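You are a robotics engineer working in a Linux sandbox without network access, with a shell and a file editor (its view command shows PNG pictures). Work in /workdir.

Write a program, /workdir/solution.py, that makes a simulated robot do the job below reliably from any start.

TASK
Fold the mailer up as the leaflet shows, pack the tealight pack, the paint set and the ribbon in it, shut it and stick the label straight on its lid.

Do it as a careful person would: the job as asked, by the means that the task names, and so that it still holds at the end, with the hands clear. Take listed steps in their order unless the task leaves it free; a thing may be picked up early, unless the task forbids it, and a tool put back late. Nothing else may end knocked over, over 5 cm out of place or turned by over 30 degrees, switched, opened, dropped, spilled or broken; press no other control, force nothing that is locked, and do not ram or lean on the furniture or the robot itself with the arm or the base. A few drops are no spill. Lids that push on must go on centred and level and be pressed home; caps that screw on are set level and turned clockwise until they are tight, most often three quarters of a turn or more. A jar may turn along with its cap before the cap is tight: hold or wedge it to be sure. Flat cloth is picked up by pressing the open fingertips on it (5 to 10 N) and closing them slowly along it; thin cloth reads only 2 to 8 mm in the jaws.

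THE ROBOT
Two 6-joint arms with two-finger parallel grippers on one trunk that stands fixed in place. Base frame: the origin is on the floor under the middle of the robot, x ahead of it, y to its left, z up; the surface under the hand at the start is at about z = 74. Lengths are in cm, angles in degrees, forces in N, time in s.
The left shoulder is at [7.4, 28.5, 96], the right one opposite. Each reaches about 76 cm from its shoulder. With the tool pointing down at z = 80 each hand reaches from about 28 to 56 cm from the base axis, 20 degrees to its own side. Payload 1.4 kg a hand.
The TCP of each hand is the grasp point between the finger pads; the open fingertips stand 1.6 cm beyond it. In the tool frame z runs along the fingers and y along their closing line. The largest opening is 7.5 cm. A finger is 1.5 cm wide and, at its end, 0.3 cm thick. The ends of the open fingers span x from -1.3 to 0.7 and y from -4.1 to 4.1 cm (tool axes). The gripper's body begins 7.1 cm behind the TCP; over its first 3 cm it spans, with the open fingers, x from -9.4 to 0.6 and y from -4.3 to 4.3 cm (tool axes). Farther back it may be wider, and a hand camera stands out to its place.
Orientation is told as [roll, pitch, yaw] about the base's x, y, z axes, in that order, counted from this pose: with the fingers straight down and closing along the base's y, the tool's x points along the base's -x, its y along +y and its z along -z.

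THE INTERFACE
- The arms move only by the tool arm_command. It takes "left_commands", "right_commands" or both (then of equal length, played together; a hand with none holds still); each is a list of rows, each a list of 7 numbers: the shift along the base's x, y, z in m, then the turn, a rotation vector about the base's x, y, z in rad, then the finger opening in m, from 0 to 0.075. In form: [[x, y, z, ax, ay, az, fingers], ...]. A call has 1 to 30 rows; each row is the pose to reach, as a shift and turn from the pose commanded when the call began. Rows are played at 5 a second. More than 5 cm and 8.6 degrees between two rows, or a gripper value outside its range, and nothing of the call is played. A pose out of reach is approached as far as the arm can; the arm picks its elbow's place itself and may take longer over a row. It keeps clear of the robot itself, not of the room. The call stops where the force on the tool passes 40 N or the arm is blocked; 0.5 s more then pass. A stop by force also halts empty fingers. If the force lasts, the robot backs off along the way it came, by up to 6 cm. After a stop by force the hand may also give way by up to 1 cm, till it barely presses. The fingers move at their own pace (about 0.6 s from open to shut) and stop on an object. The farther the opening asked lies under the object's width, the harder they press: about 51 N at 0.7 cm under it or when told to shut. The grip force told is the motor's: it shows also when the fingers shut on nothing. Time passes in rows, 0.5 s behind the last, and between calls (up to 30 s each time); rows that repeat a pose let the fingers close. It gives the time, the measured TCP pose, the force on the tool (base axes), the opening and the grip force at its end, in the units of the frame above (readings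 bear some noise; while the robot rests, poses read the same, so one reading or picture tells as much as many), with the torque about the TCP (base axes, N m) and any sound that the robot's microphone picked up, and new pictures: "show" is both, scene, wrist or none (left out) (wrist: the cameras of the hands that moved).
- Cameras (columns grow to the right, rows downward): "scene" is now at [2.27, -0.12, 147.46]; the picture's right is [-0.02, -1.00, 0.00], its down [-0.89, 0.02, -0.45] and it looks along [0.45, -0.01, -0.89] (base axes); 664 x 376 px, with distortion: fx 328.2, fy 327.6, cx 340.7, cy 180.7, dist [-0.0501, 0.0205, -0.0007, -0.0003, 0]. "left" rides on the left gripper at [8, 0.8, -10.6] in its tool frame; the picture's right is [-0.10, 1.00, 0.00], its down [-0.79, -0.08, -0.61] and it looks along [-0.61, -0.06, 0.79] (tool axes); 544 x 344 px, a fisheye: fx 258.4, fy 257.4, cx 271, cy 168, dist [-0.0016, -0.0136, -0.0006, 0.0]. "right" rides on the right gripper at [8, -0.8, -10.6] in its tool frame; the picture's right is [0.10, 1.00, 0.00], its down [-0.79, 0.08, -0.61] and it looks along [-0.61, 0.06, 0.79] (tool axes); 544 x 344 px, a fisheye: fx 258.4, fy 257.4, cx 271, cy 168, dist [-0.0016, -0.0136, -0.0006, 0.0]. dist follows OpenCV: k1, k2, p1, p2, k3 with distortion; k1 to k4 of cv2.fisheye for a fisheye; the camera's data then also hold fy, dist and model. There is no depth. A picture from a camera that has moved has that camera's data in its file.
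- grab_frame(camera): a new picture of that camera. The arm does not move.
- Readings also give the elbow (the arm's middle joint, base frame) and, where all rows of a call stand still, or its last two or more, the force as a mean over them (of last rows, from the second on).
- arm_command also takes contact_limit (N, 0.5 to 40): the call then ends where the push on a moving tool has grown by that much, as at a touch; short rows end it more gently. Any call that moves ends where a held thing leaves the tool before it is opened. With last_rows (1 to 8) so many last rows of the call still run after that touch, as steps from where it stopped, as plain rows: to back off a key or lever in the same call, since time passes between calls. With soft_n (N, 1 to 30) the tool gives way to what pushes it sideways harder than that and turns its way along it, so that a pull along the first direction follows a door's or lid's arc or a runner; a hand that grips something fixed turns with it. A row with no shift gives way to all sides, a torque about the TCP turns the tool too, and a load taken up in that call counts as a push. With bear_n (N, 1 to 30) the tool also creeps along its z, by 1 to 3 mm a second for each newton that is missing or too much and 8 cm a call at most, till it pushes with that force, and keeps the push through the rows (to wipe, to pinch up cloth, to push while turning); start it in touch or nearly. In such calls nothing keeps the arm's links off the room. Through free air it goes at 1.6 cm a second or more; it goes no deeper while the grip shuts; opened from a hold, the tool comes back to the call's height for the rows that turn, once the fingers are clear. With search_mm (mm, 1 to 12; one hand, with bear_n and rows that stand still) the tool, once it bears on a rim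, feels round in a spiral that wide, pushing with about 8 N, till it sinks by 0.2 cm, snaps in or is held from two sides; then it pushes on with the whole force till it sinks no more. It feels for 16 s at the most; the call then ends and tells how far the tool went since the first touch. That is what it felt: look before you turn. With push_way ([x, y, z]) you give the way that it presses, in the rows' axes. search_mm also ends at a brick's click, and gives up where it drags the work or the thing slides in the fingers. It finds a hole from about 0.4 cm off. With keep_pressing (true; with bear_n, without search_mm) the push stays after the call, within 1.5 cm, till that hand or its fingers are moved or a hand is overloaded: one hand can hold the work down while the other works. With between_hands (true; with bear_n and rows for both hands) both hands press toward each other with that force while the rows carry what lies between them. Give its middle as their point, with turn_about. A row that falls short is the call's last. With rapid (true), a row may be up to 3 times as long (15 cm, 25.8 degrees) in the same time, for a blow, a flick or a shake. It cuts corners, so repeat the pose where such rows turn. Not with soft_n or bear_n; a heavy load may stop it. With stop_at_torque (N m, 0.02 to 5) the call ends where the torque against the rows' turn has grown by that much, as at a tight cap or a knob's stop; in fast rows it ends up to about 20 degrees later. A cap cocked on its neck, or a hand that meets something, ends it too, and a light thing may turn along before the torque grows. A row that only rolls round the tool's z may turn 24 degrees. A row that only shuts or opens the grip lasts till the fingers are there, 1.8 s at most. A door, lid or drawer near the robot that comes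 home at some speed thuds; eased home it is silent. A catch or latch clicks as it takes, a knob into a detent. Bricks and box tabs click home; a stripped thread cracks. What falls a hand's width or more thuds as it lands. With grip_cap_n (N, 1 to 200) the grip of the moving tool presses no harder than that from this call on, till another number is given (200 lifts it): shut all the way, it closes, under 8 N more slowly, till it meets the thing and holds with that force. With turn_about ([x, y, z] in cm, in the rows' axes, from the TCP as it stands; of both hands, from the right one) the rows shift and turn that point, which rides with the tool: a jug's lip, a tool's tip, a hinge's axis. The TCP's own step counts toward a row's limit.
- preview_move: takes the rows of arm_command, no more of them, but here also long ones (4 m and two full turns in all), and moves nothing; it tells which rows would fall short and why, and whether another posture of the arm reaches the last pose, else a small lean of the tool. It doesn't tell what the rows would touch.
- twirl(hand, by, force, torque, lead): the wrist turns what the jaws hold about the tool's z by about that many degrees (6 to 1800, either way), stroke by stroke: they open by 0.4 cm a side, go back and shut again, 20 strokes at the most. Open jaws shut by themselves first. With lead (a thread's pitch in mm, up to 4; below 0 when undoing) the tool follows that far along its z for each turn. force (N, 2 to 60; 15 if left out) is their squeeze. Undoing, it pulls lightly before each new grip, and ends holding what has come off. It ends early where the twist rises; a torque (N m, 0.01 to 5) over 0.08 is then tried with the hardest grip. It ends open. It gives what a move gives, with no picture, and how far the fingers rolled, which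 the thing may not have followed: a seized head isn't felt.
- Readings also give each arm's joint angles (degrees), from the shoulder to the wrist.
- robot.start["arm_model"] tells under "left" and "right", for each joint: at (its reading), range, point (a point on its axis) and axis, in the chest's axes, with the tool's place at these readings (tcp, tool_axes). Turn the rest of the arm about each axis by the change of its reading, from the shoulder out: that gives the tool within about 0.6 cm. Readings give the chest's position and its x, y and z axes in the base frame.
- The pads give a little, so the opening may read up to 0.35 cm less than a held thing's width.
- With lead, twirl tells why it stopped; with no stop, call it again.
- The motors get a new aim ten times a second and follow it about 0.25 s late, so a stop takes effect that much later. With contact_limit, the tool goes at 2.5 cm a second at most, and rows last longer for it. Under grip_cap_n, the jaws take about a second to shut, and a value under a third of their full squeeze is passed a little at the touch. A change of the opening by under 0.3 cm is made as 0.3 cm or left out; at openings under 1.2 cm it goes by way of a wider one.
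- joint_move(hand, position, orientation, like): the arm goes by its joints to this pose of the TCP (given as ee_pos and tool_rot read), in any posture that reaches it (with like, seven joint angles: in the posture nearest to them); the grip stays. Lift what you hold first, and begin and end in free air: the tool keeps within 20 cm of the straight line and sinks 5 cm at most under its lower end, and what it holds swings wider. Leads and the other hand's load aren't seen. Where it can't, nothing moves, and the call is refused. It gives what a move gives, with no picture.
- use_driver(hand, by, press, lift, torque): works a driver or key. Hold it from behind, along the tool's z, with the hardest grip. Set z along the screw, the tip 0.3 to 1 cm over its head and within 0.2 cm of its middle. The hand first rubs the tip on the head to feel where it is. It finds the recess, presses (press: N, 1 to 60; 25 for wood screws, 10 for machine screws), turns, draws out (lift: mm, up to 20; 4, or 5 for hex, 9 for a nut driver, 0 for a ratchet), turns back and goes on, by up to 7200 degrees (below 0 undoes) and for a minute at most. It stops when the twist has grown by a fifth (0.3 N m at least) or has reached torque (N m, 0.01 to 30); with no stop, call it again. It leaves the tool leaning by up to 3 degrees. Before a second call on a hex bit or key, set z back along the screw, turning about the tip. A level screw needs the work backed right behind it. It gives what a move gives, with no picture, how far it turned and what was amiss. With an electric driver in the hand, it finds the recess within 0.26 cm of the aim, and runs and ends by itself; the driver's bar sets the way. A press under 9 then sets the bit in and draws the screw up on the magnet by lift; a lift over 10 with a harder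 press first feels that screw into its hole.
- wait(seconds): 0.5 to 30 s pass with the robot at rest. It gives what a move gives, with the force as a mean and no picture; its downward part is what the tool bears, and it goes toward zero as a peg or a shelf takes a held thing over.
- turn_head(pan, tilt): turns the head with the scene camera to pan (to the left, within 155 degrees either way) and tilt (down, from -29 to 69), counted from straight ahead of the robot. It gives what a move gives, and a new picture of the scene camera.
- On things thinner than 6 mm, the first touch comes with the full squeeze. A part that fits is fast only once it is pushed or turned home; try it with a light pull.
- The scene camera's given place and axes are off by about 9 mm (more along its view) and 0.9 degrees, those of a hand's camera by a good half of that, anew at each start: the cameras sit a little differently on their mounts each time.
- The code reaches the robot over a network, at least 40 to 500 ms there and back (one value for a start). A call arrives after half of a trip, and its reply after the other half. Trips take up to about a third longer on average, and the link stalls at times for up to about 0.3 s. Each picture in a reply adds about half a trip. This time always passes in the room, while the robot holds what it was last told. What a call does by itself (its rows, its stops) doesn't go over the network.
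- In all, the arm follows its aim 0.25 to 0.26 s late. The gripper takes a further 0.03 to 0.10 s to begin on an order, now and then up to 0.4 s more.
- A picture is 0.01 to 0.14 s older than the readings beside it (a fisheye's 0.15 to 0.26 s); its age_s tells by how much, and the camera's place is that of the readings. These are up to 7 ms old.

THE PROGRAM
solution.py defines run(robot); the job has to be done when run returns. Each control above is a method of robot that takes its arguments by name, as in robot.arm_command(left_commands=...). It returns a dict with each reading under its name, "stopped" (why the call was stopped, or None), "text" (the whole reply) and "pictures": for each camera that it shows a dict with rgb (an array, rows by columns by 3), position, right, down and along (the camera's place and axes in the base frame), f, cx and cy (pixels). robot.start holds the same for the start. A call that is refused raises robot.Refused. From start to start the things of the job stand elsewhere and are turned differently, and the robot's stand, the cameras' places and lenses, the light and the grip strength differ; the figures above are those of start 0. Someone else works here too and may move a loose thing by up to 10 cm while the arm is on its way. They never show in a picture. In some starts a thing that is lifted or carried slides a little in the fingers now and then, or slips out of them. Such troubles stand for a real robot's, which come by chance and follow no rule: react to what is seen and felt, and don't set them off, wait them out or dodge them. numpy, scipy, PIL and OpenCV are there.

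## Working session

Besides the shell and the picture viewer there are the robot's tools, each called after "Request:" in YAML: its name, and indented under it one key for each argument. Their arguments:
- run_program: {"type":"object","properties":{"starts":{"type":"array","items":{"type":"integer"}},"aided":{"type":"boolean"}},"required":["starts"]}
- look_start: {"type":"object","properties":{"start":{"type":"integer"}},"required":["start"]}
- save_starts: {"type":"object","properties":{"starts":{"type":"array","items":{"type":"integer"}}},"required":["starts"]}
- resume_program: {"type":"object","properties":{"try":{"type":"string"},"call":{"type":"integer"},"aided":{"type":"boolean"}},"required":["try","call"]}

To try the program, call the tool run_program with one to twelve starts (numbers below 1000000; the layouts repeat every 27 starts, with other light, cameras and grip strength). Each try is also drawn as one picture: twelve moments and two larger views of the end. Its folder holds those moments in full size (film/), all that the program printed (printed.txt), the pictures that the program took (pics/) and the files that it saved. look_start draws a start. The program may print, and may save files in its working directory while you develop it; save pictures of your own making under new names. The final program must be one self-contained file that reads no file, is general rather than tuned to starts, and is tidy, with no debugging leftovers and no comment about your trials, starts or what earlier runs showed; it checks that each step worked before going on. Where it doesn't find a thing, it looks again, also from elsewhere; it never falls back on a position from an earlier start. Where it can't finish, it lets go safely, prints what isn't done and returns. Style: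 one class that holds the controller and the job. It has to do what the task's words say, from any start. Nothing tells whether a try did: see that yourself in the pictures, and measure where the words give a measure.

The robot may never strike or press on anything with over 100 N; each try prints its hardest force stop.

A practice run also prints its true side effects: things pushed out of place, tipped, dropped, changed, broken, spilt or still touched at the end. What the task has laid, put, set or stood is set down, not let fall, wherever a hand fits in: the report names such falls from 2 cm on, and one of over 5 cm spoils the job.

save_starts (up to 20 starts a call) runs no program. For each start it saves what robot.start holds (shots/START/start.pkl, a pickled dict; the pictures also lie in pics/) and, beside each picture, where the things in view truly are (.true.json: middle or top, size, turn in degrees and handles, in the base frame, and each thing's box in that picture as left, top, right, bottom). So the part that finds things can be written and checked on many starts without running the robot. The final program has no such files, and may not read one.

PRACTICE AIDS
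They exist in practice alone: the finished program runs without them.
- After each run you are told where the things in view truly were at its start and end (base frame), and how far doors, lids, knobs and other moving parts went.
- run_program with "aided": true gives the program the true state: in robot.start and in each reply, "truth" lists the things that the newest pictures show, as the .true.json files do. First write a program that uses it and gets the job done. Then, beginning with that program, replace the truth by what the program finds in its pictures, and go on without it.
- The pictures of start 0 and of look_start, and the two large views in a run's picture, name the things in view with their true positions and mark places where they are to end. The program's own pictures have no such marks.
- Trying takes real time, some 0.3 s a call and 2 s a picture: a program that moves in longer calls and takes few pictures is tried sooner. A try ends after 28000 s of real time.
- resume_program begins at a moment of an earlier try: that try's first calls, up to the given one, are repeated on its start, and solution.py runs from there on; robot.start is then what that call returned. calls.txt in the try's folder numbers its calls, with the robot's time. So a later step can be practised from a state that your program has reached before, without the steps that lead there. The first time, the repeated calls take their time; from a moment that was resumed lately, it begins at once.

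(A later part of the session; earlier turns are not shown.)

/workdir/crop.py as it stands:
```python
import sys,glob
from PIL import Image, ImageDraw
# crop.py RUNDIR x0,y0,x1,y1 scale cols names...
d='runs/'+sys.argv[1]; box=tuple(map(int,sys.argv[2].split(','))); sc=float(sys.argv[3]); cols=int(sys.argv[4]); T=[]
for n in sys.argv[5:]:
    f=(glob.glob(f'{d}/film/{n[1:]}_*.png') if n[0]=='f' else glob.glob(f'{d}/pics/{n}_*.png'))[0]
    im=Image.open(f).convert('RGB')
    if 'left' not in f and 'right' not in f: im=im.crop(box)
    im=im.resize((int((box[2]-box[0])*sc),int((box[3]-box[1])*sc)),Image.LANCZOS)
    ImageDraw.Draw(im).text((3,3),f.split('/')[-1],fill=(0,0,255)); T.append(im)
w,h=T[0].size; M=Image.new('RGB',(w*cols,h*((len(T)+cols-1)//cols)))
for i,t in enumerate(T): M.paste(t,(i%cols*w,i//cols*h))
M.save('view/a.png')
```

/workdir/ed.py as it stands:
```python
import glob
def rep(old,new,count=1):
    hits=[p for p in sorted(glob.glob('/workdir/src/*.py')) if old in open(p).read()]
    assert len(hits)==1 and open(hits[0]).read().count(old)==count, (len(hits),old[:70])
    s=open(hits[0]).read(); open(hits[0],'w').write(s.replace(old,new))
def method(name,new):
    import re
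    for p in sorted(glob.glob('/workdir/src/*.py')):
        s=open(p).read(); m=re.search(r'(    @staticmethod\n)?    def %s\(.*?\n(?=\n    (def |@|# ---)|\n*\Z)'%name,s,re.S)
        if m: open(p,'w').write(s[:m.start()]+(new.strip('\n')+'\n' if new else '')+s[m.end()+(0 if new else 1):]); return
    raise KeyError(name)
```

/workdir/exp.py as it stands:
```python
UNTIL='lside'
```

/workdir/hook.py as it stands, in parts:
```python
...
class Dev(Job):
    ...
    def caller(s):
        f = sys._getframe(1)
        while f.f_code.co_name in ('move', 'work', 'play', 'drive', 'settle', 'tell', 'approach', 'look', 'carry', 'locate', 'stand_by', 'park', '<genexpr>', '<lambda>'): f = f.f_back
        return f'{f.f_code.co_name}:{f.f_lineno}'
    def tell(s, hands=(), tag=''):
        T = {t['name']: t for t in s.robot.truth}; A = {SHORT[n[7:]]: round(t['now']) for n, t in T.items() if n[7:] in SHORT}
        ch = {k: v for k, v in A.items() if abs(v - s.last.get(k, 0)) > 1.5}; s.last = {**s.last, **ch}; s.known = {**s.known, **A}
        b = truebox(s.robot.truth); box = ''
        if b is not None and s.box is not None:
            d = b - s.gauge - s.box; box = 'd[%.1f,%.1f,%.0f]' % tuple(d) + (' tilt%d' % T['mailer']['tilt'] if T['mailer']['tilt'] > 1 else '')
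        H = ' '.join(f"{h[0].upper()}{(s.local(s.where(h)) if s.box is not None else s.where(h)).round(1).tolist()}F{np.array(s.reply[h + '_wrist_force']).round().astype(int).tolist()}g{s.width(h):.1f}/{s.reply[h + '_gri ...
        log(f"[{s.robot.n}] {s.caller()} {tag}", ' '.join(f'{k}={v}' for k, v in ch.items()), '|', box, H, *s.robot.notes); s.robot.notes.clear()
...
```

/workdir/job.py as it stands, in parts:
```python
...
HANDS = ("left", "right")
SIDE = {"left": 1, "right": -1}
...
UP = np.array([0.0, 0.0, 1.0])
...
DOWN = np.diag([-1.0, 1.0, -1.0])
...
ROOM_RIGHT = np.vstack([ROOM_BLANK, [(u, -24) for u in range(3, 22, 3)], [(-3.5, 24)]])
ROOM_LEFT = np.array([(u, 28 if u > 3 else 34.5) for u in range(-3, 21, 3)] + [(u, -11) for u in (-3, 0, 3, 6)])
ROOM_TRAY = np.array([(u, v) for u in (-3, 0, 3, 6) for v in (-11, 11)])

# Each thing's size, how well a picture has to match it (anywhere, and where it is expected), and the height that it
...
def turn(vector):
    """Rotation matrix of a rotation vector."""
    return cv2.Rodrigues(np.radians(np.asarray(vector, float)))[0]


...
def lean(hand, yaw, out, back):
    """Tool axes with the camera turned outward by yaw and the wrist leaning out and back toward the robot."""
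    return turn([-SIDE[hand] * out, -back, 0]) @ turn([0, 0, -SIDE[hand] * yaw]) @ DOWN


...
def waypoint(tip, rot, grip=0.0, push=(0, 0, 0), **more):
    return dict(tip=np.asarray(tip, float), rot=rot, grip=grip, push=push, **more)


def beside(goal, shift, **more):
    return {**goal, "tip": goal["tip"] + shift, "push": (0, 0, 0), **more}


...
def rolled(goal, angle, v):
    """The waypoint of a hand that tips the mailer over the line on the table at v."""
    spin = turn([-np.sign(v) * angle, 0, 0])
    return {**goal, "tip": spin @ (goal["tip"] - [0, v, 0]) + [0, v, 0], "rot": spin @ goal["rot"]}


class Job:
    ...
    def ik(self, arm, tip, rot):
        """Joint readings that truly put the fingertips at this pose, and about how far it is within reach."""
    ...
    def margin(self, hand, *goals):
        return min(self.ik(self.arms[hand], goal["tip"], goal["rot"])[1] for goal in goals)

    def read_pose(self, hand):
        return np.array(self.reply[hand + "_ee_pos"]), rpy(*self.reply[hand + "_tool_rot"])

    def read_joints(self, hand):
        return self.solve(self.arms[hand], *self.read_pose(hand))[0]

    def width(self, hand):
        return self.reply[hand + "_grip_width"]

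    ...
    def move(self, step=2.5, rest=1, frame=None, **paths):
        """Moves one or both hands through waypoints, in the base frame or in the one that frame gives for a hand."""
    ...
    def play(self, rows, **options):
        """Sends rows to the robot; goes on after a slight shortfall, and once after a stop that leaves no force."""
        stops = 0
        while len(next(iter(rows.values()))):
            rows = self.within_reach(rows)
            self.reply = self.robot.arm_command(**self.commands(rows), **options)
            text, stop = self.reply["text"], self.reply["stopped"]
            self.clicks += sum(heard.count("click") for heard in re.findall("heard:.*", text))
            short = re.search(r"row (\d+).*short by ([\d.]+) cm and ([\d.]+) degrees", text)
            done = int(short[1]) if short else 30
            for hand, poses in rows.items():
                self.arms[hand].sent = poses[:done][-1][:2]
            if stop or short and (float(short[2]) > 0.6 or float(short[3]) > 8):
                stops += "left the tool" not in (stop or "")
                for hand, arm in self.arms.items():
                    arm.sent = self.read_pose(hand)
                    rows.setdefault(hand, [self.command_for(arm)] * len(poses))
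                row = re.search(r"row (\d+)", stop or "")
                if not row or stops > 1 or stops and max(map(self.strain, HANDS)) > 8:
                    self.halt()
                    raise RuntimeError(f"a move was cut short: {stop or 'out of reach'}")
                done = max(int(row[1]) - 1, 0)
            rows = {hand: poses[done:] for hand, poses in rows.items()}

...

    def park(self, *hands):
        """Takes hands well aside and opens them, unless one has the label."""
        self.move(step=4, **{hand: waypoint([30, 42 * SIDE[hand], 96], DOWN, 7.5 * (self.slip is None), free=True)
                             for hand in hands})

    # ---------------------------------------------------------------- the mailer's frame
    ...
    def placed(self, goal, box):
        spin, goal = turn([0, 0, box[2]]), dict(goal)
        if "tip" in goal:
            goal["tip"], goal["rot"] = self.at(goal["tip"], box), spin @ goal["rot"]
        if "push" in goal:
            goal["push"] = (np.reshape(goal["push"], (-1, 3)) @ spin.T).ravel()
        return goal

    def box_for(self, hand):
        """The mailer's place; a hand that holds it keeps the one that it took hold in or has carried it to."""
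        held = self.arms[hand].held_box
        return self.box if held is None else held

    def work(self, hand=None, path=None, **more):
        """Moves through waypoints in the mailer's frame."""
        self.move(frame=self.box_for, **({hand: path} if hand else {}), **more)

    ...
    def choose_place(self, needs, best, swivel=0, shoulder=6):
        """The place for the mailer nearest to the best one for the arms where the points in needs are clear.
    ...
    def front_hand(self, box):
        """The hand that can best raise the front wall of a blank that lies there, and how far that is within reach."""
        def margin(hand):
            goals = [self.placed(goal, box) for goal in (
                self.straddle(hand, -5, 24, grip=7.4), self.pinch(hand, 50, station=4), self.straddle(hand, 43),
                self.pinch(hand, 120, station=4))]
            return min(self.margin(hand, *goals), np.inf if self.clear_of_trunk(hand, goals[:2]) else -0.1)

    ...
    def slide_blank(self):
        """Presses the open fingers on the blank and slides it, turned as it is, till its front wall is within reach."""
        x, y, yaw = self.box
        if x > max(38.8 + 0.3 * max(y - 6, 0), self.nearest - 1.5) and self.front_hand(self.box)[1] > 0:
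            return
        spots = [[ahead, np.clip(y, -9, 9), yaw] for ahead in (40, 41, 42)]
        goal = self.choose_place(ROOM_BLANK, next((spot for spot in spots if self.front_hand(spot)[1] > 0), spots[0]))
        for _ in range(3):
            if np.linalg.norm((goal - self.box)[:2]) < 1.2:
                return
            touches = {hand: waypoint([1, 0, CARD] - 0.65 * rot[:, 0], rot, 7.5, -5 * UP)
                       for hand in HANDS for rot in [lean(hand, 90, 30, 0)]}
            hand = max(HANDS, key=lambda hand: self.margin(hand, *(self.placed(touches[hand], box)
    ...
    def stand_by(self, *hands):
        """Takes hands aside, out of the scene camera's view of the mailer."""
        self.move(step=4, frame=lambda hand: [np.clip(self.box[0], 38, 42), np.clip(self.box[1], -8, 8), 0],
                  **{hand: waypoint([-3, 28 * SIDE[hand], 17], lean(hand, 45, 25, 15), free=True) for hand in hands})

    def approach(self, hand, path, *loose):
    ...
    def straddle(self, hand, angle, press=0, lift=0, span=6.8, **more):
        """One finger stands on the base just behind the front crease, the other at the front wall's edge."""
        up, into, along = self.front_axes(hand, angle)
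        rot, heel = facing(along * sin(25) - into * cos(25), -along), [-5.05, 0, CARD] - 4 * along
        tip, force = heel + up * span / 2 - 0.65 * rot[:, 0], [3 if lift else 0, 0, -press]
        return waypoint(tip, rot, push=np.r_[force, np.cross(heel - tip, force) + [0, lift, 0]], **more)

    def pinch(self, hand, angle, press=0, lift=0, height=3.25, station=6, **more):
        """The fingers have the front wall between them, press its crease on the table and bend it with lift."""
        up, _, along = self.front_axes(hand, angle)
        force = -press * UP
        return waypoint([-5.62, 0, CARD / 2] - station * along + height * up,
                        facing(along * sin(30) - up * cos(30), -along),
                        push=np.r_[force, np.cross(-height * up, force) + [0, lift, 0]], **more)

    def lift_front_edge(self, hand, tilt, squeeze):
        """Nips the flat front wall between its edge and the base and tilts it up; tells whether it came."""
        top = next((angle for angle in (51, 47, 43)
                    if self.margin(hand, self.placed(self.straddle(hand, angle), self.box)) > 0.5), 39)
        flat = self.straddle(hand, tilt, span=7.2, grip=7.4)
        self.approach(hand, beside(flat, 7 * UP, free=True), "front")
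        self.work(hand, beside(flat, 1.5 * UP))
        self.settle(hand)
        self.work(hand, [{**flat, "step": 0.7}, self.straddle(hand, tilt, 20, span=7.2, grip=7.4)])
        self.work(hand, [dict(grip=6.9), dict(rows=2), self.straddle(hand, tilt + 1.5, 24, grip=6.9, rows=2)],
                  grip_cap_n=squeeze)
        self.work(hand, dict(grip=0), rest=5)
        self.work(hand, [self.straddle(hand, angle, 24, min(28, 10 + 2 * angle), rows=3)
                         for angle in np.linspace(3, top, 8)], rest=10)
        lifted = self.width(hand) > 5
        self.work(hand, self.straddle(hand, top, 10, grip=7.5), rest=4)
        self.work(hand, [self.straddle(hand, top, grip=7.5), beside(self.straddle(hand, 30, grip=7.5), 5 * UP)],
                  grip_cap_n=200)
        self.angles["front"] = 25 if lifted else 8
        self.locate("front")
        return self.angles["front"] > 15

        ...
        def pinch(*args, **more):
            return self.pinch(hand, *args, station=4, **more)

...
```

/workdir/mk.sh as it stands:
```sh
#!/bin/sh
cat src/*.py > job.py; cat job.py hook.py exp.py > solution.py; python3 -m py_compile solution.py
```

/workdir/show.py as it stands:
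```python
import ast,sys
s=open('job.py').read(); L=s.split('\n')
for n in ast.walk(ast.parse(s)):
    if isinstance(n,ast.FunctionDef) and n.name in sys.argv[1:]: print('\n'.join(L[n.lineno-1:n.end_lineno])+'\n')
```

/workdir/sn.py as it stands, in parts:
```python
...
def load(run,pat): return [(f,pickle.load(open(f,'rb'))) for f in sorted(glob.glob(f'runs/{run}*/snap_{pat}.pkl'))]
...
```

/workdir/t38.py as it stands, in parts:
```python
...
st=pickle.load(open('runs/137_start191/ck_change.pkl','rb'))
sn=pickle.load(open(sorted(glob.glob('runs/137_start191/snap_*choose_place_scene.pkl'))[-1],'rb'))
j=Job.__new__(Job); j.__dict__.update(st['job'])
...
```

```bash
cd /workdir && python show.py fold_back raise_lid under_lid behind_back release_front pinch add_rows leg make_arm | cut -c1-125; grep -n 'joint_move' job.py | cut -c1-120; grep -n 'joint_move' runs/136_start186/calls.txt | tr '\n' ';'
```

```text
    def make_arm(self, hand):
        side = SIDE[hand]
        arm = SimpleNamespace(
            hand=hand, limits=np.array(self.robot.start["arm_model"][hand]["range"])[JOINTS],
            points=np.array([[6, 0, 91.9], [8, 0, 96], [8, 0, 122.4], [2, 0, 146.9], [2, 0, 154.29], [2, 0, 154.29]])
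            + [0, 30 * side, 0], axes=np.array([[0, 0, -side], *[[0, 1, 0]] * 3, [-side, 0, 0], [0, 1, 0]], float),
            error=np.zeros(21), lag=np.array([-FRICTION, FRICTION]), way=np.zeros(6),
            grip=min(self.width(hand), 7.5), push=np.zeros(6), held_box=None, sent=self.read_pose(hand))
        arm.q = self.solve(arm, *arm.sent)[0]
        return arm

    def leg(self, arm, goal, step):
        """The rows that a waypoint needs, and the joint readings along a straight or (if free) a swung way to it."""
        tip, rot = self.true_pose(arm, arm.q)
        shift, spin = goal.get("tip", tip) - tip, turn_of(goal.get("rot", rot) @ rot.T)
        pace, first = goal.get("step", step), arm.q

        def straight(part):
            q, margin = self.ik(arm, tip + part * shift, turn(part * spin) @ rot)
            if margin < -2.5:
                raise RuntimeError(f"the {arm.hand} hand can't reach {np.round(tip + part * shift)}")
            return np.clip(q, arm.limits[:, 0] + 1, arm.limits[:, 1] - 1)

        last = straight(1)
        rows = max(goal.get("rows", 1), np.linalg.norm(shift) / pace, np.linalg.norm(spin) / min(6.0, 4 * pace),
                   abs(last - first).max() / 7)
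        return rows, (lambda part: first + part * (last - first)) if goal.get("free") else straight

    def add_rows(self, rows, goals, step):
        legs, count = {}, 1
        for hand, goal in goals.items():
            arm = self.arms[hand]
            needed, joints = self.leg(arm, goal, step)
            extra = np.r_[goal.get("push", arm.push), 0, 0, 0][:6] - arm.push
            legs[hand] = joints, arm.push, extra, arm.grip, goal.get("grip", arm.grip) - arm.grip
            count = max(count, needed, np.linalg.norm(extra[:3]) / 2.5)
        count = int(np.ceil(count - 0.01))
        for part in np.arange(1, count + 1) / count:
            for hand, (joints, push, extra, grip, wider) in legs.items():
                arm, q = self.arms[hand], joints(part)
                arm.way = np.clip(arm.way + (q - arm.q) / 0.1, -1, 1)
                arm.q, arm.push, arm.grip = q, push + part * extra, grip + part * wider
                rows[hand].append(self.command_for(arm))

    def pinch(self, hand, angle, press=0, lift=0, height=3.25, station=6, **more):
        """The fingers have the front wall between them, press its crease on the table and bend it with lift."""
        up, _, along = self.front_axes(hand, angle)
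        force = -press * UP
        return waypoint([-5.62, 0, CARD / 2] - station * along + height * up,
                        facing(along * sin(30) - up * cos(30), -along),
                        push=np.r_[force, np.cross(-height * up, force) + [0, lift, 0]], **more)

    def release_front(self, hand="left", angle=90, station=6):
        self.work(hand, [dict(push=(0, 0, 0)), dict(grip=3.2)], rest=3)
        self.work(hand, [self.pinch(hand, angle, height=7.5, station=station, grip=3.2),
                         self.pinch(hand, max(angle, 75), height=13, station=station, grip=3.2)])
        self.arms[hand].held_box = None

    def under_lid(self, angle, effort=1):
        """The right fingertips push the lid, and with it the back wall, from behind."""
        radius, yaw, out, back, gap = (np.interp(angle, [23, 45, 65, 90, 120], keys) for keys in (
            [16.2, 12.6, 10.5, 9.8, 8.3], [13, 7, 3, 0, 0], [70, 70, 70, 66, 55], [4, 4, 3, 0, 0],
            [1.6, 1.5, 1.3, 0.9, 0.5]))
        return self.poke("lid", 5.62 + radius, -6, {"back": angle}, turn([0, 0, -yaw]) @ lean("right", 0, out, back),
                         gap, effort * (0.24 * angle + 4.2) / radius)

    def behind_back(self, angle, force):
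        out, gap = (np.interp(angle, [90, 120, 150, 165], keys) for keys in ([58, 50, 26, 12], [0.8, 0.5, 0.3, 0.2]))
        return self.poke("back", 10.92, -5, {"back": angle}, lean("right", 0, out, 0), gap, force)

    def raise_lid(self, pivot):
        """Tips the blank over the line at v = pivot to get under the lid, and pushes it up and well over."""
        hold, under = partial(self.pinch, "left"), self.under_lid(23, 0)
        self.hold_front()
        self.work("left", hold(80, 0, 8))
        self.locate()
        self.work(left=[rolled(hold(80, 0, 8), roll, pivot) for roll in (8, 16, 24)],
                  right=backed(under, 12, free=True))
        self.work("right", [beside(under, [-2, -9.5, -1.5]), under])
        self.work(left=[rolled(hold(80, 0, 8), 16, 14.6), rolled(hold(82, 0, 10), 8, 14.6), hold(85, 12, 15)],
                  right=[under, under, self.under_lid(23)])
        self.work(left=hold(90, 12, 35), right=[self.under_lid(angle) for angle in (33, 45, 60, 75, 88, 100)])
        self.work(left=[hold(80, 10, 18), hold(65, 8, 5), hold(58, 6, 5), hold(56, 4, 5)],
                  right=[self.under_lid(110), *(self.behind_back(angle, angle / 20) for angle in (120, 130, 140))])

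    def fold_back(self):
        """Bends the back wall so far over that it stays upright; a hand that has missed the lid overshoots."""
        def bent():
            u, _, height = self.local(self.where("right"))
            return atan(height, u - 5.62)

        hold = partial(self.pinch, "left")
        for pivot in (15.5, 21):
            self.raise_lid(pivot)
            caught = bent() < 150
            for angle, force in ((150, 12), (158, 17), (161, 20), (163, 22), (166, 24), (168, 27)) * int(caught):
                self.work("right", self.behind_back(angle, force), rest=3)
                if bent() > 156.5 or np.linalg.norm(self.arms["right"].sent[0] - self.read_pose("right")[0]) > 12:
                    break
            self.work("right", {}, rest=12)
            self.work(right=[*(self.behind_back(angle, (angle - 80) / 15) for angle in (150, 135, 120, 105)),
                             self.under_lid(85, 0), self.under_lid(65, 0), backed(self.under_lid(65), 10)],
                      left=[hold(56, 4, 5), hold(60, 7, 5), hold(66, 10, 10), hold(75, 10, 14), hold(90, 10, 18)])
            if caught:
                self.angles.update(back=92, lid=-12, left_back_ear=-33, right_back_ear=-33)
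                self.locate("lid", "left_back_ear", "right_back_ear")
                return
        raise RuntimeError("the fingers don't get under the lid")

        def pinch(*args, **more):
            return self.pinch(hand, *args, station=4, **more)

1819:                self.reply = self.robot.joint_move(hand=hand, position=[30, 42 * SIDE[hand], 97.5],
226:226 312.1 s joint_move;229:229 317.5 s joint_move;260:260 364.2 s joint_move;263:263 366.9 s joint_move;
```

```bash
cd /workdir && ls runs/136_start186/film | tr '\n' ' '; python crop.py 136_start186 100,0,620,376 0.8 3 f03 f04 f05 f06 f07 f08 2>&1 | tail -1
```

```text
00_0s.png 01_535s.png 02_743s.png 03_811s.png 04_875s.png 05_937s.png 06_992s.png 07_1088s.png 08_1126s.png 09_1133s.png 10_1238s.png 11_1271s.png 
```

View /workdir/view/a.png

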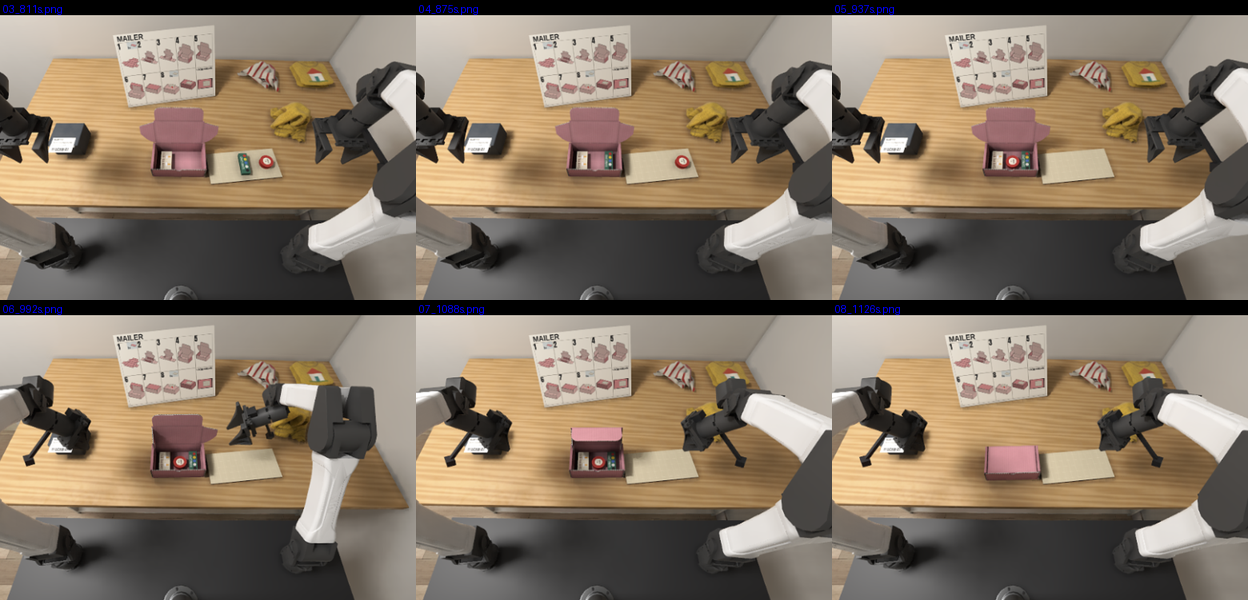

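```bash
cd /workdir && python show.py margin ik | cut -c1-125; cat > t40.py <<'EOF'
import pickle,glob
import numpy as np
from job import *
st=pickle.load(open('runs/137_start191/ck_change.pkl','rb'))
j=Job.__new__(Job); j.__dict__.update(st['job'])
for a in j.arms.values(): a.error=np.zeros(21); a.push=np.zeros(6)
for box in ([41.6,12,-6.6],[42.3,14,-8.8],[43,16,-11],[42.3,17,-8],[41.5,16,-11],[41.5,17,-8],[40.5,16,-11],[44,16,-11]):
    row=[]
    for ang,roll,pv in ((80,0,15.5),(80,16,15.5),(80,20,15.5),(80,24,15.5),(80,24,21),(70,24,15.5),(90,24,15.5)):
        g=j.placed(rolled(j.pinch('left',ang),roll,pv),np.array(box,float))
        row.append(round(j.margin('left',g),1))
    print(box,row,j.placed(rolled(j.pinch('left',80),24,15.5),np.array(box,float))['tip'].round(1), j.ik(j.arms['left'],*[j.placed(rolled(j.pinch('left',80),24,15.5),np.array(box,float))[k] for k in('tip','rot')])[0].round(0))
print(j.arms['left'].limits.T)
EOF
python t40.py
```

```text
    def ik(self, arm, tip, rot):
        """Joint readings that truly put the fingertips at this pose, and about how far it is within reach."""
        error = arm.error
        mount = turn(error[9:12])
        tcp = arm.points[0] + mount.T @ (tip - rot @ (TIP + error[18:21]) - error[6:9] - arm.points[0])
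        q, slack = self.solve(arm, tcp, mount.T @ rot)
        q -= error[:6]
        return q, min(slack, np.minimum(q - arm.limits[:, 0], arm.limits[:, 1] - q).min() / 4)

    def margin(self, hand, *goals):
        return min(self.ik(self.arms[hand], goal["tip"], goal["rot"])[1] for goal in goals)

        def margin(hand):
            goals = [self.placed(goal, box) for goal in (
                self.straddle(hand, -5, 24, grip=7.4), self.pinch(hand, 50, station=4), self.straddle(hand, 43),
                self.pinch(hand, 120, station=4))]
            return min(self.margin(hand, *goals), np.inf if self.clear_of_trunk(hand, goals[:2]) else -0.1)

[41.6, 12, -6.6] [np.float64(8.4), np.float64(5.5), np.float64(4.4), np.float64(3.2), np.float64(2.8), np.float64(4.6), np.float64(2.2)] [36.4 20.8 80.9] [  -6.   22.  128.   33.   35. -105.]
[42.3, 14, -8.8] [np.float64(6.4), np.float64(3.1), np.float64(1.9), np.float64(0.6), np.float64(0.3), np.float64(1.5), np.float64(0.1)] [37.4 23.  80.9] [ -10.   27.  121.   44.   36. -116.]
[43, 16, -11] [np.float64(4.5), np.float64(0.9), np.float64(-0.3), np.float64(-1.6), np.float64(-1.9), np.float64(-1.3), np.float64(-1.7)] [38.5 25.2 80.9] [ -14.   32.  113.   54.   37. -125.]
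[42.3, 17, -8] [np.float64(5.0), np.float64(1.3), np.float64(0.1), np.float64(-1.2), np.float64(-1.6), np.float64(-0.8), np.float64(-1.4)] [37.3 26.  80.9] [ -16.   29.  118.   51.   37. -123.]
[41.5, 16, -11] [np.float64(4.5), np.float64(0.7), np.float64(-0.5), np.float64(-1.9), np.float64(-2.2), np.float64(-1.6), np.float64(-1.9)] [37.  25.2 80.9] [ -14.   30.  117.   53.   38. -126.]
[41.5, 17, -8] [np.float64(5.0), np.float64(1.2), np.float64(-0.0), np.float64(-1.4), np.float64(-1.7), np.float64(-1.1), np.float64(-1.5)] [36.5 26.  80.9] [ -16.   28.  120.   51.   37. -124.]
[40.5, 16, -11] [np.float64(4.5), np.float64(0.6), np.float64(-0.7), np.float64(-2.1), np.float64(-2.4), np.float64(-1.9), np.float64(-2.0)] [36.  25.2 80.9] [ -15.   28.  119.   53.   38. -126.]
[44, 16, -11] [np.float64(4.4), np.float64(1.0), np.float64(-0.2), np.float64(-1.5), np.float64(-1.8), np.float64(-1.0), np.float64(-1.6)] [39.5 25.2 80.9] [ -13.   33.  110.   55.   37. -124.]
[[-148.  -88.    2.  -88.    2. -118.]
 [ 173.  118.  175.   88.  178.  118.]]
```

```bash
cd /workdir && PYTHONPATH=. python - <<'EOF'
from ed import *
rep('''ROOM_LEFT = np.array([(u, 28 if u > 3 else 34.5) for u in range(-3, 21, 3)] + [(u, -11) for u in (-3, 0, 3, 6)])
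ROOM_TRAY = np.array([(u, v) for u in (-3, 0, 3, 6) for v in (-11, 11)])''',
'''ROOM_TRAY = np.array([(u, v) for u in (-3, 0, 3, 6) for v in (-11, 11)])
ROOM_LEFT = np.vstack([ROOM_TRAY, [(u, v) for u in range(-3, 21, 3) for v in (14, 21, 28, 28 if u > 3 else 34.5)]])''')
rep('''push=np.zeros(6), held_box=None, sent=self.read_pose(hand))''','''push=np.zeros(6), held_box=None, sent=self.read_pose(hand), stopped=False)''')
rep('''                    arm.sent = self.read_pose(hand)
                    rows.setdefault''','''                    arm.sent, arm.stopped = self.read_pose(hand), True
                    rows.setdefault''')
rep('''    def park(self, *hands):
        """Takes hands well aside and opens them, unless one has the label."""
        self.move(step=4, **{hand: waypoint([30, 42 * SIDE[hand], 96], DOWN, 7.5 * (self.slip is None), free=True)
                             for hand in hands})
''','''    def send_to(self, hand, tcp, rot):
        """Commands a pose outright, not as a shift from the last one."""
        angles = Rotation.from_matrix(rot @ DOWN).as_euler("xyz", degrees=True)
        self.reply = self.robot.joint_move(hand=hand, position=list(tcp), orientation=list(angles),
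                                           like=self.reply[hand + "_joint angles"])
        self.arms[hand].sent, self.arms[hand].stopped = (tcp, rot), False

    def take_aside(self, goals, frame=None):
        """Takes hands into free air and there renews their commands, if a stop has left these in doubt."""
        self.move(step=4, frame=frame, **goals)
        for hand in goals:
            if self.arms[hand].stopped:
                with suppress(self.robot.Refused):
                    self.send_to(hand, *self.arms[hand].sent)

    def park(self, *hands):
        """Takes hands well aside and opens them, unless one has the label."""
        self.take_aside({hand: waypoint([30, 42 * SIDE[hand], 96], DOWN, 7.5 * (self.slip is None), free=True)
                         for hand in hands})
''')
rep('''        self.move(step=4, frame=lambda hand: [np.clip(self.box[0], 38, 42), np.clip(self.box[1], -8, 8), 0],
                  **{hand: waypoint([-3, 28 * SIDE[hand], 17], lean(hand, 45, 25, 15), free=True) for hand in hands})
''','''        self.take_aside({hand: waypoint([-3, 28 * SIDE[hand], 17], lean(hand, 45, 25, 15), free=True) for hand in hands},
                        lambda hand: [np.clip(self.box[0], 38, 42), np.clip(self.box[1], -8, 8), 0])
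''')
rep('''                self.reply = self.robot.joint_move(hand=hand, position=[30, 42 * SIDE[hand], 97.5],
                                                   orientation=[0, 0, 0], like=self.reply[hand + "_joint angles"])
                arm.sent, arm.q = (np.array([30, 42 * SIDE[hand], 97.5]), DOWN), self.read_joints(hand)
''','''                self.send_to(hand, np.array([30, 42 * SIDE[hand], 97.5]), DOWN)
                arm.q = self.read_joints(hand)
''')
rep('''        self.work(hand, [self.straddle(hand, angle, 24, min(28, 10 + 2 * angle), rows=3)
                         for angle in np.linspace(3, top, 8)], rest=10)
        lifted = self.width(hand) > 5
        self.work(hand, self.straddle(hand, top, 10, grip=7.5), rest=4)
        self.work(hand, [self.straddle(hand, top, grip=7.5), beside(self.straddle(hand, 30, grip=7.5), 5 * UP)],
                  grip_cap_n=200)
''','''        for angles, rest in zip(np.split(np.linspace(3, top, 8), [3, 5]), (1, 1, 10)):
            self.work(hand, [self.straddle(hand, angle, 24, min(28, 10 + 2 * angle), rows=3) for angle in angles],
                      rest=rest)
            lifted, reached = self.width(hand) > 5, angles[-1]
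            if not lifted:
                break
        self.work(hand, self.straddle(hand, reached, 10, grip=7.5 * lifted), rest=4)
        self.work(hand, [self.straddle(hand, reached, grip=7.5 * lifted),
                         beside(self.straddle(hand, min(reached, 30), grip=7.5), 5 * UP)], grip_cap_n=200)
''')
rep('''        if x > max(38.8 + 0.3 * max(y - 6, 0), self.nearest - 1.5) and self.front_hand(self.box)[1] > 0:
''','''        if 0 < x - max(38.8 + 0.3 * max(y - 6, 0), self.nearest - 1.5) < 4.5 and self.front_hand(self.box)[1] > 0:
''')
rep('''        self.work(left=[rolled(hold(80, 0, 8), roll, pivot) for roll in (8, 16, 24)],
''','''        most = next((roll for roll in (24, 22) if self.margin(
            "left", self.placed(rolled(hold(80), roll, pivot), self.box_for("left"))) > -2), 20)
        self.work(left=[rolled(hold(80, 0, 8), roll, pivot) for roll in (8, 16, most)],
''')
EOF
printf "UNTIL='rfe'\n" > exp.py; ./mk.sh; awk 'length>120{print FILENAME": "FNR": "length}' job.py; grep -n 'ROOM_' job.py | cut -c1-130 | head -5; cat > t41.py <<'EOF'
import pickle,sys,glob,os
import numpy as np, cv2
from job import *
OLD=np.array([(u, 28 if u > 3 else 34.5) for u in range(-3, 21, 3)] + [(u, -11) for u in (-3, 0, 3, 6)])
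for d in sorted(glob.glob('runs/12[026]_start*')+glob.glob('runs/13[17]_start*')):
    if not os.path.exists(d+'/ck_lfe.pkl'): continue
    a,b=[pickle.load(open(d+f'/ck_{k}.pkl','rb')) for k in('change','lfe')]
    fs=[f for f in glob.glob(d+'/snap_*choose_place_scene.pkl') if a['n']<int(f.split('snap_')[1][:3])<=b['n']]
    if not fs: continue
    sn=pickle.load(open(sorted(fs)[-1],'rb'))
    j=Job.__new__(Job); j.__dict__.update(a['job']); j.nearest=getattr(j,'nearest',38)
    cam=sn['camera']; j.box,j.angles=sn['box'],sn['angles']
    j.park=lambda *a:None; j.locate=lambda *a:None; j.look=lambda *a:cam
    r=[j.choose_place(R,[39,np.clip(j.box[1],-6,2),0]).round(1).tolist() for R in(OLD,ROOM_LEFT)]
    print(d[5:].replace('_start',':'), *(r if r[0]!=r[1] else [r[0][:2]]), end=' DIFF\n' if r[0]!=r[1] else '; ')
EOF
python t41.py
```

```text
job.py: 1011: 121
58:ROOM_BLANK = FLAT[FLAT[:, 0] > -4]
59:ROOM_RIGHT = np.vstack([ROOM_BLANK, [(u, -24) for u in range(3, 22, 3)], [(-3.5, 24)]])
60:ROOM_TRAY = np.array([(u, v) for u in (-3, 0, 3, 6) for v in (-11, 11)])
61:ROOM_LEFT = np.vstack([ROOM_TRAY, [(u, v) for u in range(-3, 21, 3) for v in (14, 21, 28, 28 if u > 3 else 34.5)]])
984:        goal = self.choose_place(ROOM_BLANK, next((spot for spot in spots if self.front_hand(spot)[1] > 0), spots[0]))
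120:108 [39.0, 2.0]; 120:109 [39.0, -0.5]; 120:111 [39.0, -4.5]; 120:112 [38.5, -2.0]; 120:113 [39.0, -3.5]; 120:114 [39.0, 2.0]; 120:115 [39.0, -9.0]; 120:116 [39.0, -5.0]; 120:121 [39.0, 0.5]; 120:124 [39.0, -3.5]; 120:127 [39.0, -9.5]; 120:130 [39.0, 1.0]; 122:135 [39.0, 2.0]; 122:136 [39.0, -0.5]; 122:138 [39.0, -4.5]; 122:140 [39.0, -4.0]; 122:141 [39.0, 2.0]; 122:142 [39.0, -10.0]; 122:151 [39.0, -3.0]; 122:154 [39.0, -9.5]; 126:143 [39.0, -5.0]; 126:146 [39.0, 2.0]; 126:147 [39.0, 0.0]; 126:148 [39.0, -0.5]; 126:150 [39.0, -0.5]; 126:152 [39.0, 2.0]; 126:153 [39.0, 2.0]; 126:155 [39.0, -4.5]; 126:156 [39.0, 2.0]; 126:157 [39.0, 1.0]; 126:158 [39.0, 2.0]; 126:160 [38.5, 0.0]; 131:175 [42.0, 1.5]; 131:179 [42.0, 2.0]; 131:181 [39.0, -8.5]; 131:194 [41.5, -3.5]; 137:191 [39.0, -8.5]; 137:193 [39.0, -5.5]; 
```

```bash
cd /workdir && PYTHONPATH=. python - <<'EOF'
from ed import *
rep('''        self.take_aside({hand: waypoint([-3, 28 * SIDE[hand], 17], lean(hand, 45, 25, 15), free=True) for hand in hands},
                        lambda hand: [np.clip(self.box[0], 38, 42), np.clip(self.box[1], -8, 8), 0])
''','''        goals = {hand: waypoint([-3, 28 * SIDE[hand], 17], lean(hand, 45, 25, 15), free=True) for hand in hands}
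        self.take_aside(goals, lambda hand: [np.clip(self.box[0], 38, 42), np.clip(self.box[1], -8, 8), 0])
''')
EOF
sed -i "s/'stand_by', 'park', '<genexpr>'/'stand_by', 'park', 'take_aside', '<genexpr>'/" hook.py
cat > exp.py <<'EOF'
RESUME=[('137_start193','front')]
UNTIL='rfe'
def fix(j):
    for a in j.arms.values(): a.stopped=False
def extra(j):
    j.stand_by(*HANDS)
    for h,a in j.arms.items():
        a.sent=(a.sent[0]+[1.2,0,-1],turn([0,3,0])@a.sent[1])
    j.park(*HANDS); j.stand_by(*HANDS)
    for a in j.arms.values(): a.stopped=True
    j.stand_by(*HANDS); j.tell(HANDS,'after resync'); j.park(*HANDS); j.stand_by(*HANDS)
EOF
./mk.sh; awk 'length>120{print FILENAME": "FNR": "length}' job.py
```

```text
(no output)
```

Request:
resume_program:
  try: "137_start193"
  call: 58
  aided: true

```text
start 193: the program ran to its end; ended at 227 s after 160 calls; force stops 0; side effects: none; picture: runs/138_start193/film.png
truly, at the start (base frame, cm): mailer middle [34.2, 2.3, 74.1], turned -89.0 degrees; tealight pack middle [30.3, -36.1, 75.9], turned -77.0 degrees; mailer inside top [34.6, 2.3, 74.3], turned -89.0 degrees; paint set middle [39.2, -34.6, 75.9], turned -84.0 degrees; ribbon middle [48.1, -33.1, 75.8], turned -80.0 degrees; label middle [39.5, 36.0, 81.5], turned -90.0 degrees; mailer right inner wall middle [34.4, -17.6, 74.1], turned to 0.0 degrees (shut 90.0, open 0.0); mailer right wall top middle [34.4, -14.2, 74.1], turned to 0.0 degrees (shut 90.0, open 0.0); mailer front wall middle [25.5, 2.2, 74.1], turned to 0.0 degrees (shut 90.0, open 0.0); project board middle [39.2, -34.6, 74.4], turned -80.0 degrees; mailer right outer wall middle [34.4, -10.7, 74.1], turned to -0.0 degrees (shut 90.0, open 0.0); mailer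 left front ear middle [25.5, 14.2, 74.1], turned to -0.0 degrees (shut 90.0, open 0.0); mailer right front ear middle [25.7, -9.8, 74.1], turned to -0.0 degrees (shut 90.0, open 0.0); mailer left outer wall middle [34.1, 15.3, 74.1], turned to -0.0 degrees (shut 90.0, open 0.0); mailer right back ear middle [43.0, -9.6, 74.1], turned to 0.0 degrees (shut 90.0, open 0.0); mailer back wall middle [43.1, 2.4, 74.1], turned to -0.0 degrees (shut 90.0, open 0.0)
truly, at the end (base frame, cm): mailer middle [39.3, 1.9, 74.2], turned -91.0 degrees; tealight pack middle [30.3, -36.1, 75.9], turned -77.0 degrees; mailer inside top [39.7, 1.8, 74.3], turned -91.0 degrees; paint set middle [39.2, -34.6, 75.9], turned -84.0 degrees; ribbon middle [48.1, -33.1, 75.8], turned -80.0 degrees; label middle [39.5, 36.0, 81.5], turned -90.0 degrees; label feeder middle [44.5, 36.0, 77.7], turned -90.0 degrees; project board middle [39.2, -34.6, 74.4], turned -80.0 degrees; mailer right inner wall middle [38.9, -18.1, 74.2], turned to -0.0 degrees (shut 90.0, open 0.0); mailer left inner wall middle [39.7, 21.8, 74.3], turned to 0.0 degrees (shut 90.0, open 0.0); mailer right wall top middle [39.0, -14.6, 74.2], turned to -0.0 degrees (shut 90.0, open 0.0); mailer left wall top middle [39.6, 18.3, 74.2], turned to 0.0 degrees (shut 90.0, open 0.0); mailer left front ear middle [32.4, 14.0, 76.8], turned to 0.0 degrees (shut 90.0, open 0.0); mailer right front ear middle [31.9, -10.0, 76.8], turned to 0.0 degrees (shut 90.0, open 0.0); mailer right outer wall middle [39.0, -11.1, 74.2], turned to 0.1 degrees (shut 90.0, open 0.0); mailer left outer wall middle [39.6, 14.8, 74.2], turned to 0.7 degrees (shut 90.0, open 0.0)
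truly, parts that move: mailer right inner wall turns from 90 (shut) to 0 (open) degrees: 0 at the start, 0 to 0 on the way, -0 at the end; mailer right wall top turns from 90 (shut) to 0 (open) degrees: 0 at the start, 0 to 0 on the way, -0 at the end; mailer front wall turns from 90 (shut) to 0 (open) degrees: 0 at the start, 0 to 115.8 on the way, 60 at the end; mailer right outer wall turns from 90 (shut) to 0 (open) degrees: -0 at the start, -0 to 0.3 on the way, 0.1 at the end; mailer left front ear turns from 90 (shut) to 0 (open) degrees: -0 at the start, -0 to -0 on the way, 0 at the end; mailer right front ear turns from 90 (shut) to 0 (open) degrees: -0 at the start, -0 to -0 on the way, 0 at the end; mailer left outer wall turns from 90 (shut) to 0 (open) degrees: -0 at the start, -0 to 1 on the way, 0.7 at the end; mailer right back ear turns from 90 (shut) to 0 (open) degrees: 0 at the start, 0 to 0.3 on the way, 0.3 at the end
```

```bash
cd /workdir && grep -v '^    fit' runs/138_start193/log.txt | sed -n '12,80p' | cut -c1-150
```

```text
[85] slide_blank:1004   | d[-0.1,-0.1,0] L[1.1,-0.3,8.5]F[0,0,1]g7.5/0
[87] slide_blank:1005   | d[-0.1,-0.1,0] L[-4.5,27.8,17.2]F[0,1,0]g0.0/44
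[92] fold_front:1141   | d[0.1,0.0,0] L[-4.6,27.8,17.0]F[1,0,0]g0.0/44 R[-1.9,-28.1,17.0]F[1,1,0]g0.0/44
[94] lift_front_edge:1046   | d[0.1,0.0,0] R[-8.8,-3.6,7.0]F[0,0,0]g7.4/0
[97] lift_front_edge:1047   | d[0.1,0.0,0] R[-8.9,-3.6,1.5]F[0,0,1]g7.4/0
[105] lift_front_edge:1049   | d[0.1,0.0,0] R[-9.3,-4.0,0.1]F[5,0,19]g7.4/0
[107] lift_front_edge:1050   | d[-0.0,0.0,0] R[-9.4,-4.1,-0.0]F[-2,0,25]g7.0/0
[109] lift_front_edge:1052   | d[-0.1,0.0,0] R[-9.3,-4.1,-0.1]F[0,0,23]g6.5/10
[111] lift_front_edge:1054  F=18 | d[-0.1,0.0,0] R[-8.4,-3.9,1.1]F[-4,1,24]g6.4/12
[113] lift_front_edge:1054  F=8 | d[-0.1,0.0,0] R[-7.4,-4.0,1.2]F[-2,1,20]g4.2/0
[115] lift_front_edge:1059   | d[-0.7,-0.1,-1] R[-7.1,-4.0,0.7]F[1,0,3]g0.0/12
[117] lift_front_edge:1060   | d[-0.7,-0.1,-1] R[-7.5,-3.4,7.0]F[0,0,0]g7.5/0
[120] fold_front:1144   | d[0.1,-0.0,-0] R[-1.4,-27.8,17.4]F[1,0,0]g0.0/41
[125] choose_place:840   | d[0.1,-0.0,-0] L[-10.9,38.7,21.8]F[0,-1,-1]g7.5/0 R[-6.1,-45.2,22.0]F[-1,0,0]g7.5/0
    place [39.5   4.   -3.15]
[129] slide_blank:993   | d[0.1,-0.0,-0] L[0.5,-0.5,8.4]F[-1,0,0]g7.5/0
[132] slide_blank:994   | d[0.0,-0.0,-0] L[0.3,-0.2,0.6]F[-1,2,7]g7.5/0
[134] slide_blank:1001   | d[0.3,0.3,-0] L[0.9,0.7,0.6]F[-2,-1,4]g7.5/0
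[137] slide_blank:1001   | d[0.6,0.6,-0] L[1.3,1.6,0.6]F[-1,-2,6]g7.5/0
[140] slide_blank:1004   | d[0.0,-0.0,-0] L[1.0,-0.3,8.5]F[0,-1,0]g7.5/0
[142] slide_blank:1005   | d[0.0,-0.0,-0] L[-4.8,27.9,17.0]F[2,0,0]g0.0/44
[147] fold_front:1141   | d[0.0,-0.0,-0] L[-4.8,27.8,17.0]F[0,1,0]g0.0/45 R[-1.1,-28.3,17.5]F[1,0,0]g0.0/45
[149] lift_front_edge:1046   | d[0.0,-0.0,-0] R[-8.7,-3.3,7.4]F[0,0,0]g7.4/0
[152] lift_front_edge:1047   | d[0.0,-0.0,-0] R[-8.6,-3.1,2.0]F[0,1,0]g7.4/0
[158] lift_front_edge:1049   | d[0.0,-0.0,-0] R[-9.4,-3.9,0.1]F[4,-1,22]g7.4/0
[160] lift_front_edge:1050   | d[0.0,-0.0,-0] R[-9.7,-4.1,-0.3]F[-1,0,24]g7.0/0
[162] lift_front_edge:1052   | d[-0.1,-0.0,-0] R[-9.6,-4.0,-0.2]F[0,0,26]g6.1/16
[164] lift_front_edge:1054  F=26 | d[-0.1,-0.0,-0] R[-8.5,-3.8,1.1]F[-4,0,24]g6.0/13
[166] lift_front_edge:1054  F=38 | d[-0.1,-0.0,-0] R[-8.1,-3.8,1.6]F[-5,0,24]g6.0/10
[168] lift_front_edge:1054  F=57 | d[-0.1,-0.0,-0] R[-7.2,-3.7,2.3]F[-4,0,22]g5.9/11
[170] lift_front_edge:1059  F=28 | d[-0.1,-0.0,-0] R[-7.7,-3.6,3.2]F[0,2,12]g7.4/0
[172] lift_front_edge:1060   | d[0.0,-0.0,0] R[-7.7,-3.4,7.3]F[1,1,-1]g7.5/0
[175] bend_front:1091   | d[0.0,-0.0,0] R[-8.2,-4.0,2.6]F[-1,-1,1]g5.3/0
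[177] bend_front:1093  F=51 | d[1.5,0.4,-2] R[-7.3,-3.4,3.8]F[-1,-1,3]g0.4/14
[179] bend_front:1096  F=116 | d[1.6,0.5,-1] R[-2.2,-3.4,4.4]F[1,-1,10]g0.2/58
[181] bend_front:1097  F=87 | d[1.3,0.6,-0] R[-4.6,-3.3,5.0]F[1,0,1]g0.2/58
[184] bend_front:1100  B=2 | d[0.2,0.2,0] tilt3 R[-5.4,-3.8,5.8]F[-1,-1,0]g0.2/59
[186] bend_front:1100   | d[0.6,0.4,0] tilt2 R[-5.0,-3.6,5.8]F[1,0,0]g0.2/58
[194] bend_front:1100  F=89 B=0 | d[0.3,0.2,-0] R[-5.4,-3.9,4.9]F[0,0,3]g0.2/58
[197] bend_front:1101  F=65 | d[-0.4,-0.4,-1] R[-8.2,-4.4,4.6]F[0,0,1]g0.2/58
[199] release_front:1128  F=60 | d[-0.4,-0.4,-1] R[-8.2,-4.6,4.5]F[-1,1,0]g3.2/0
[201] release_front:1129   | d[-0.4,-0.4,-1] R[-9.5,-4.5,12.5]F[0,0,-1]g3.2/0
[203] fold_front:1144   | d[-0.4,-0.4,-1] R[-3.4,-28.0,16.9]F[0,0,-1]g0.0/44
== rfe call 204 t=211 cpu=4 [38.89  1.8  -1.03] F=60
[206] extra:1982   | d[0.0,-0.0,0] L[-3.4,28.0,17.1]F[0,1,1]g0.0/45 R[-2.8,-27.9,17.1]F[1,0,0]g0.0/44
[208] extra:1985   | d[0.0,-0.0,0] L[-10.8,40.2,22.9]F[-2,-1,-1]g7.5/0 R[-9.7,-43.7,23.0]F[-1,0,-1]g7.5/0
[210] extra:1985   | d[0.0,-0.0,0] L[-4.7,27.9,18.2]F[0,0,1]g0.0/44 R[-3.9,-28.3,18.3]F[2,0,0]g0.0/41
[212] extra:1987   | d[0.0,-0.0,0] L[-4.7,27.9,18.2]F[1,-1,1]g0.0/44 R[-3.9,-28.3,18.3]F[1,0,0]g0.0/41
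[214] extra:1987 after resync  | d[0.0,-0.0,0] L[-3.9,27.7,17.1]F[-1,0,0]g0.0/44 R[-3.2,-28.1,17.2]F[-3,1,-1]g0.0/41
[216] extra:1987   | d[0.0,-0.0,0] L[-9.7,40.1,21.8]F[0,-1,-2]g7.5/0 R[-8.4,-43.6,22.1]F[-1,0,-1]g7.5/0
[218] extra:1987   | d[0.0,-0.0,0] L[-3.5,27.9,17.2]F[0,0,0]g0.0/40 R[-2.9,-28.3,17.2]F[1,0,0]g0.0/41
```

```bash
cd /workdir && : > exp.py && ./mk.sh && cp job.py solution.py && cp job.py old/job_run139.py && python -m py_compile solution.py && awk 'length>120' solution.py | wc -l
```

```text
0
```

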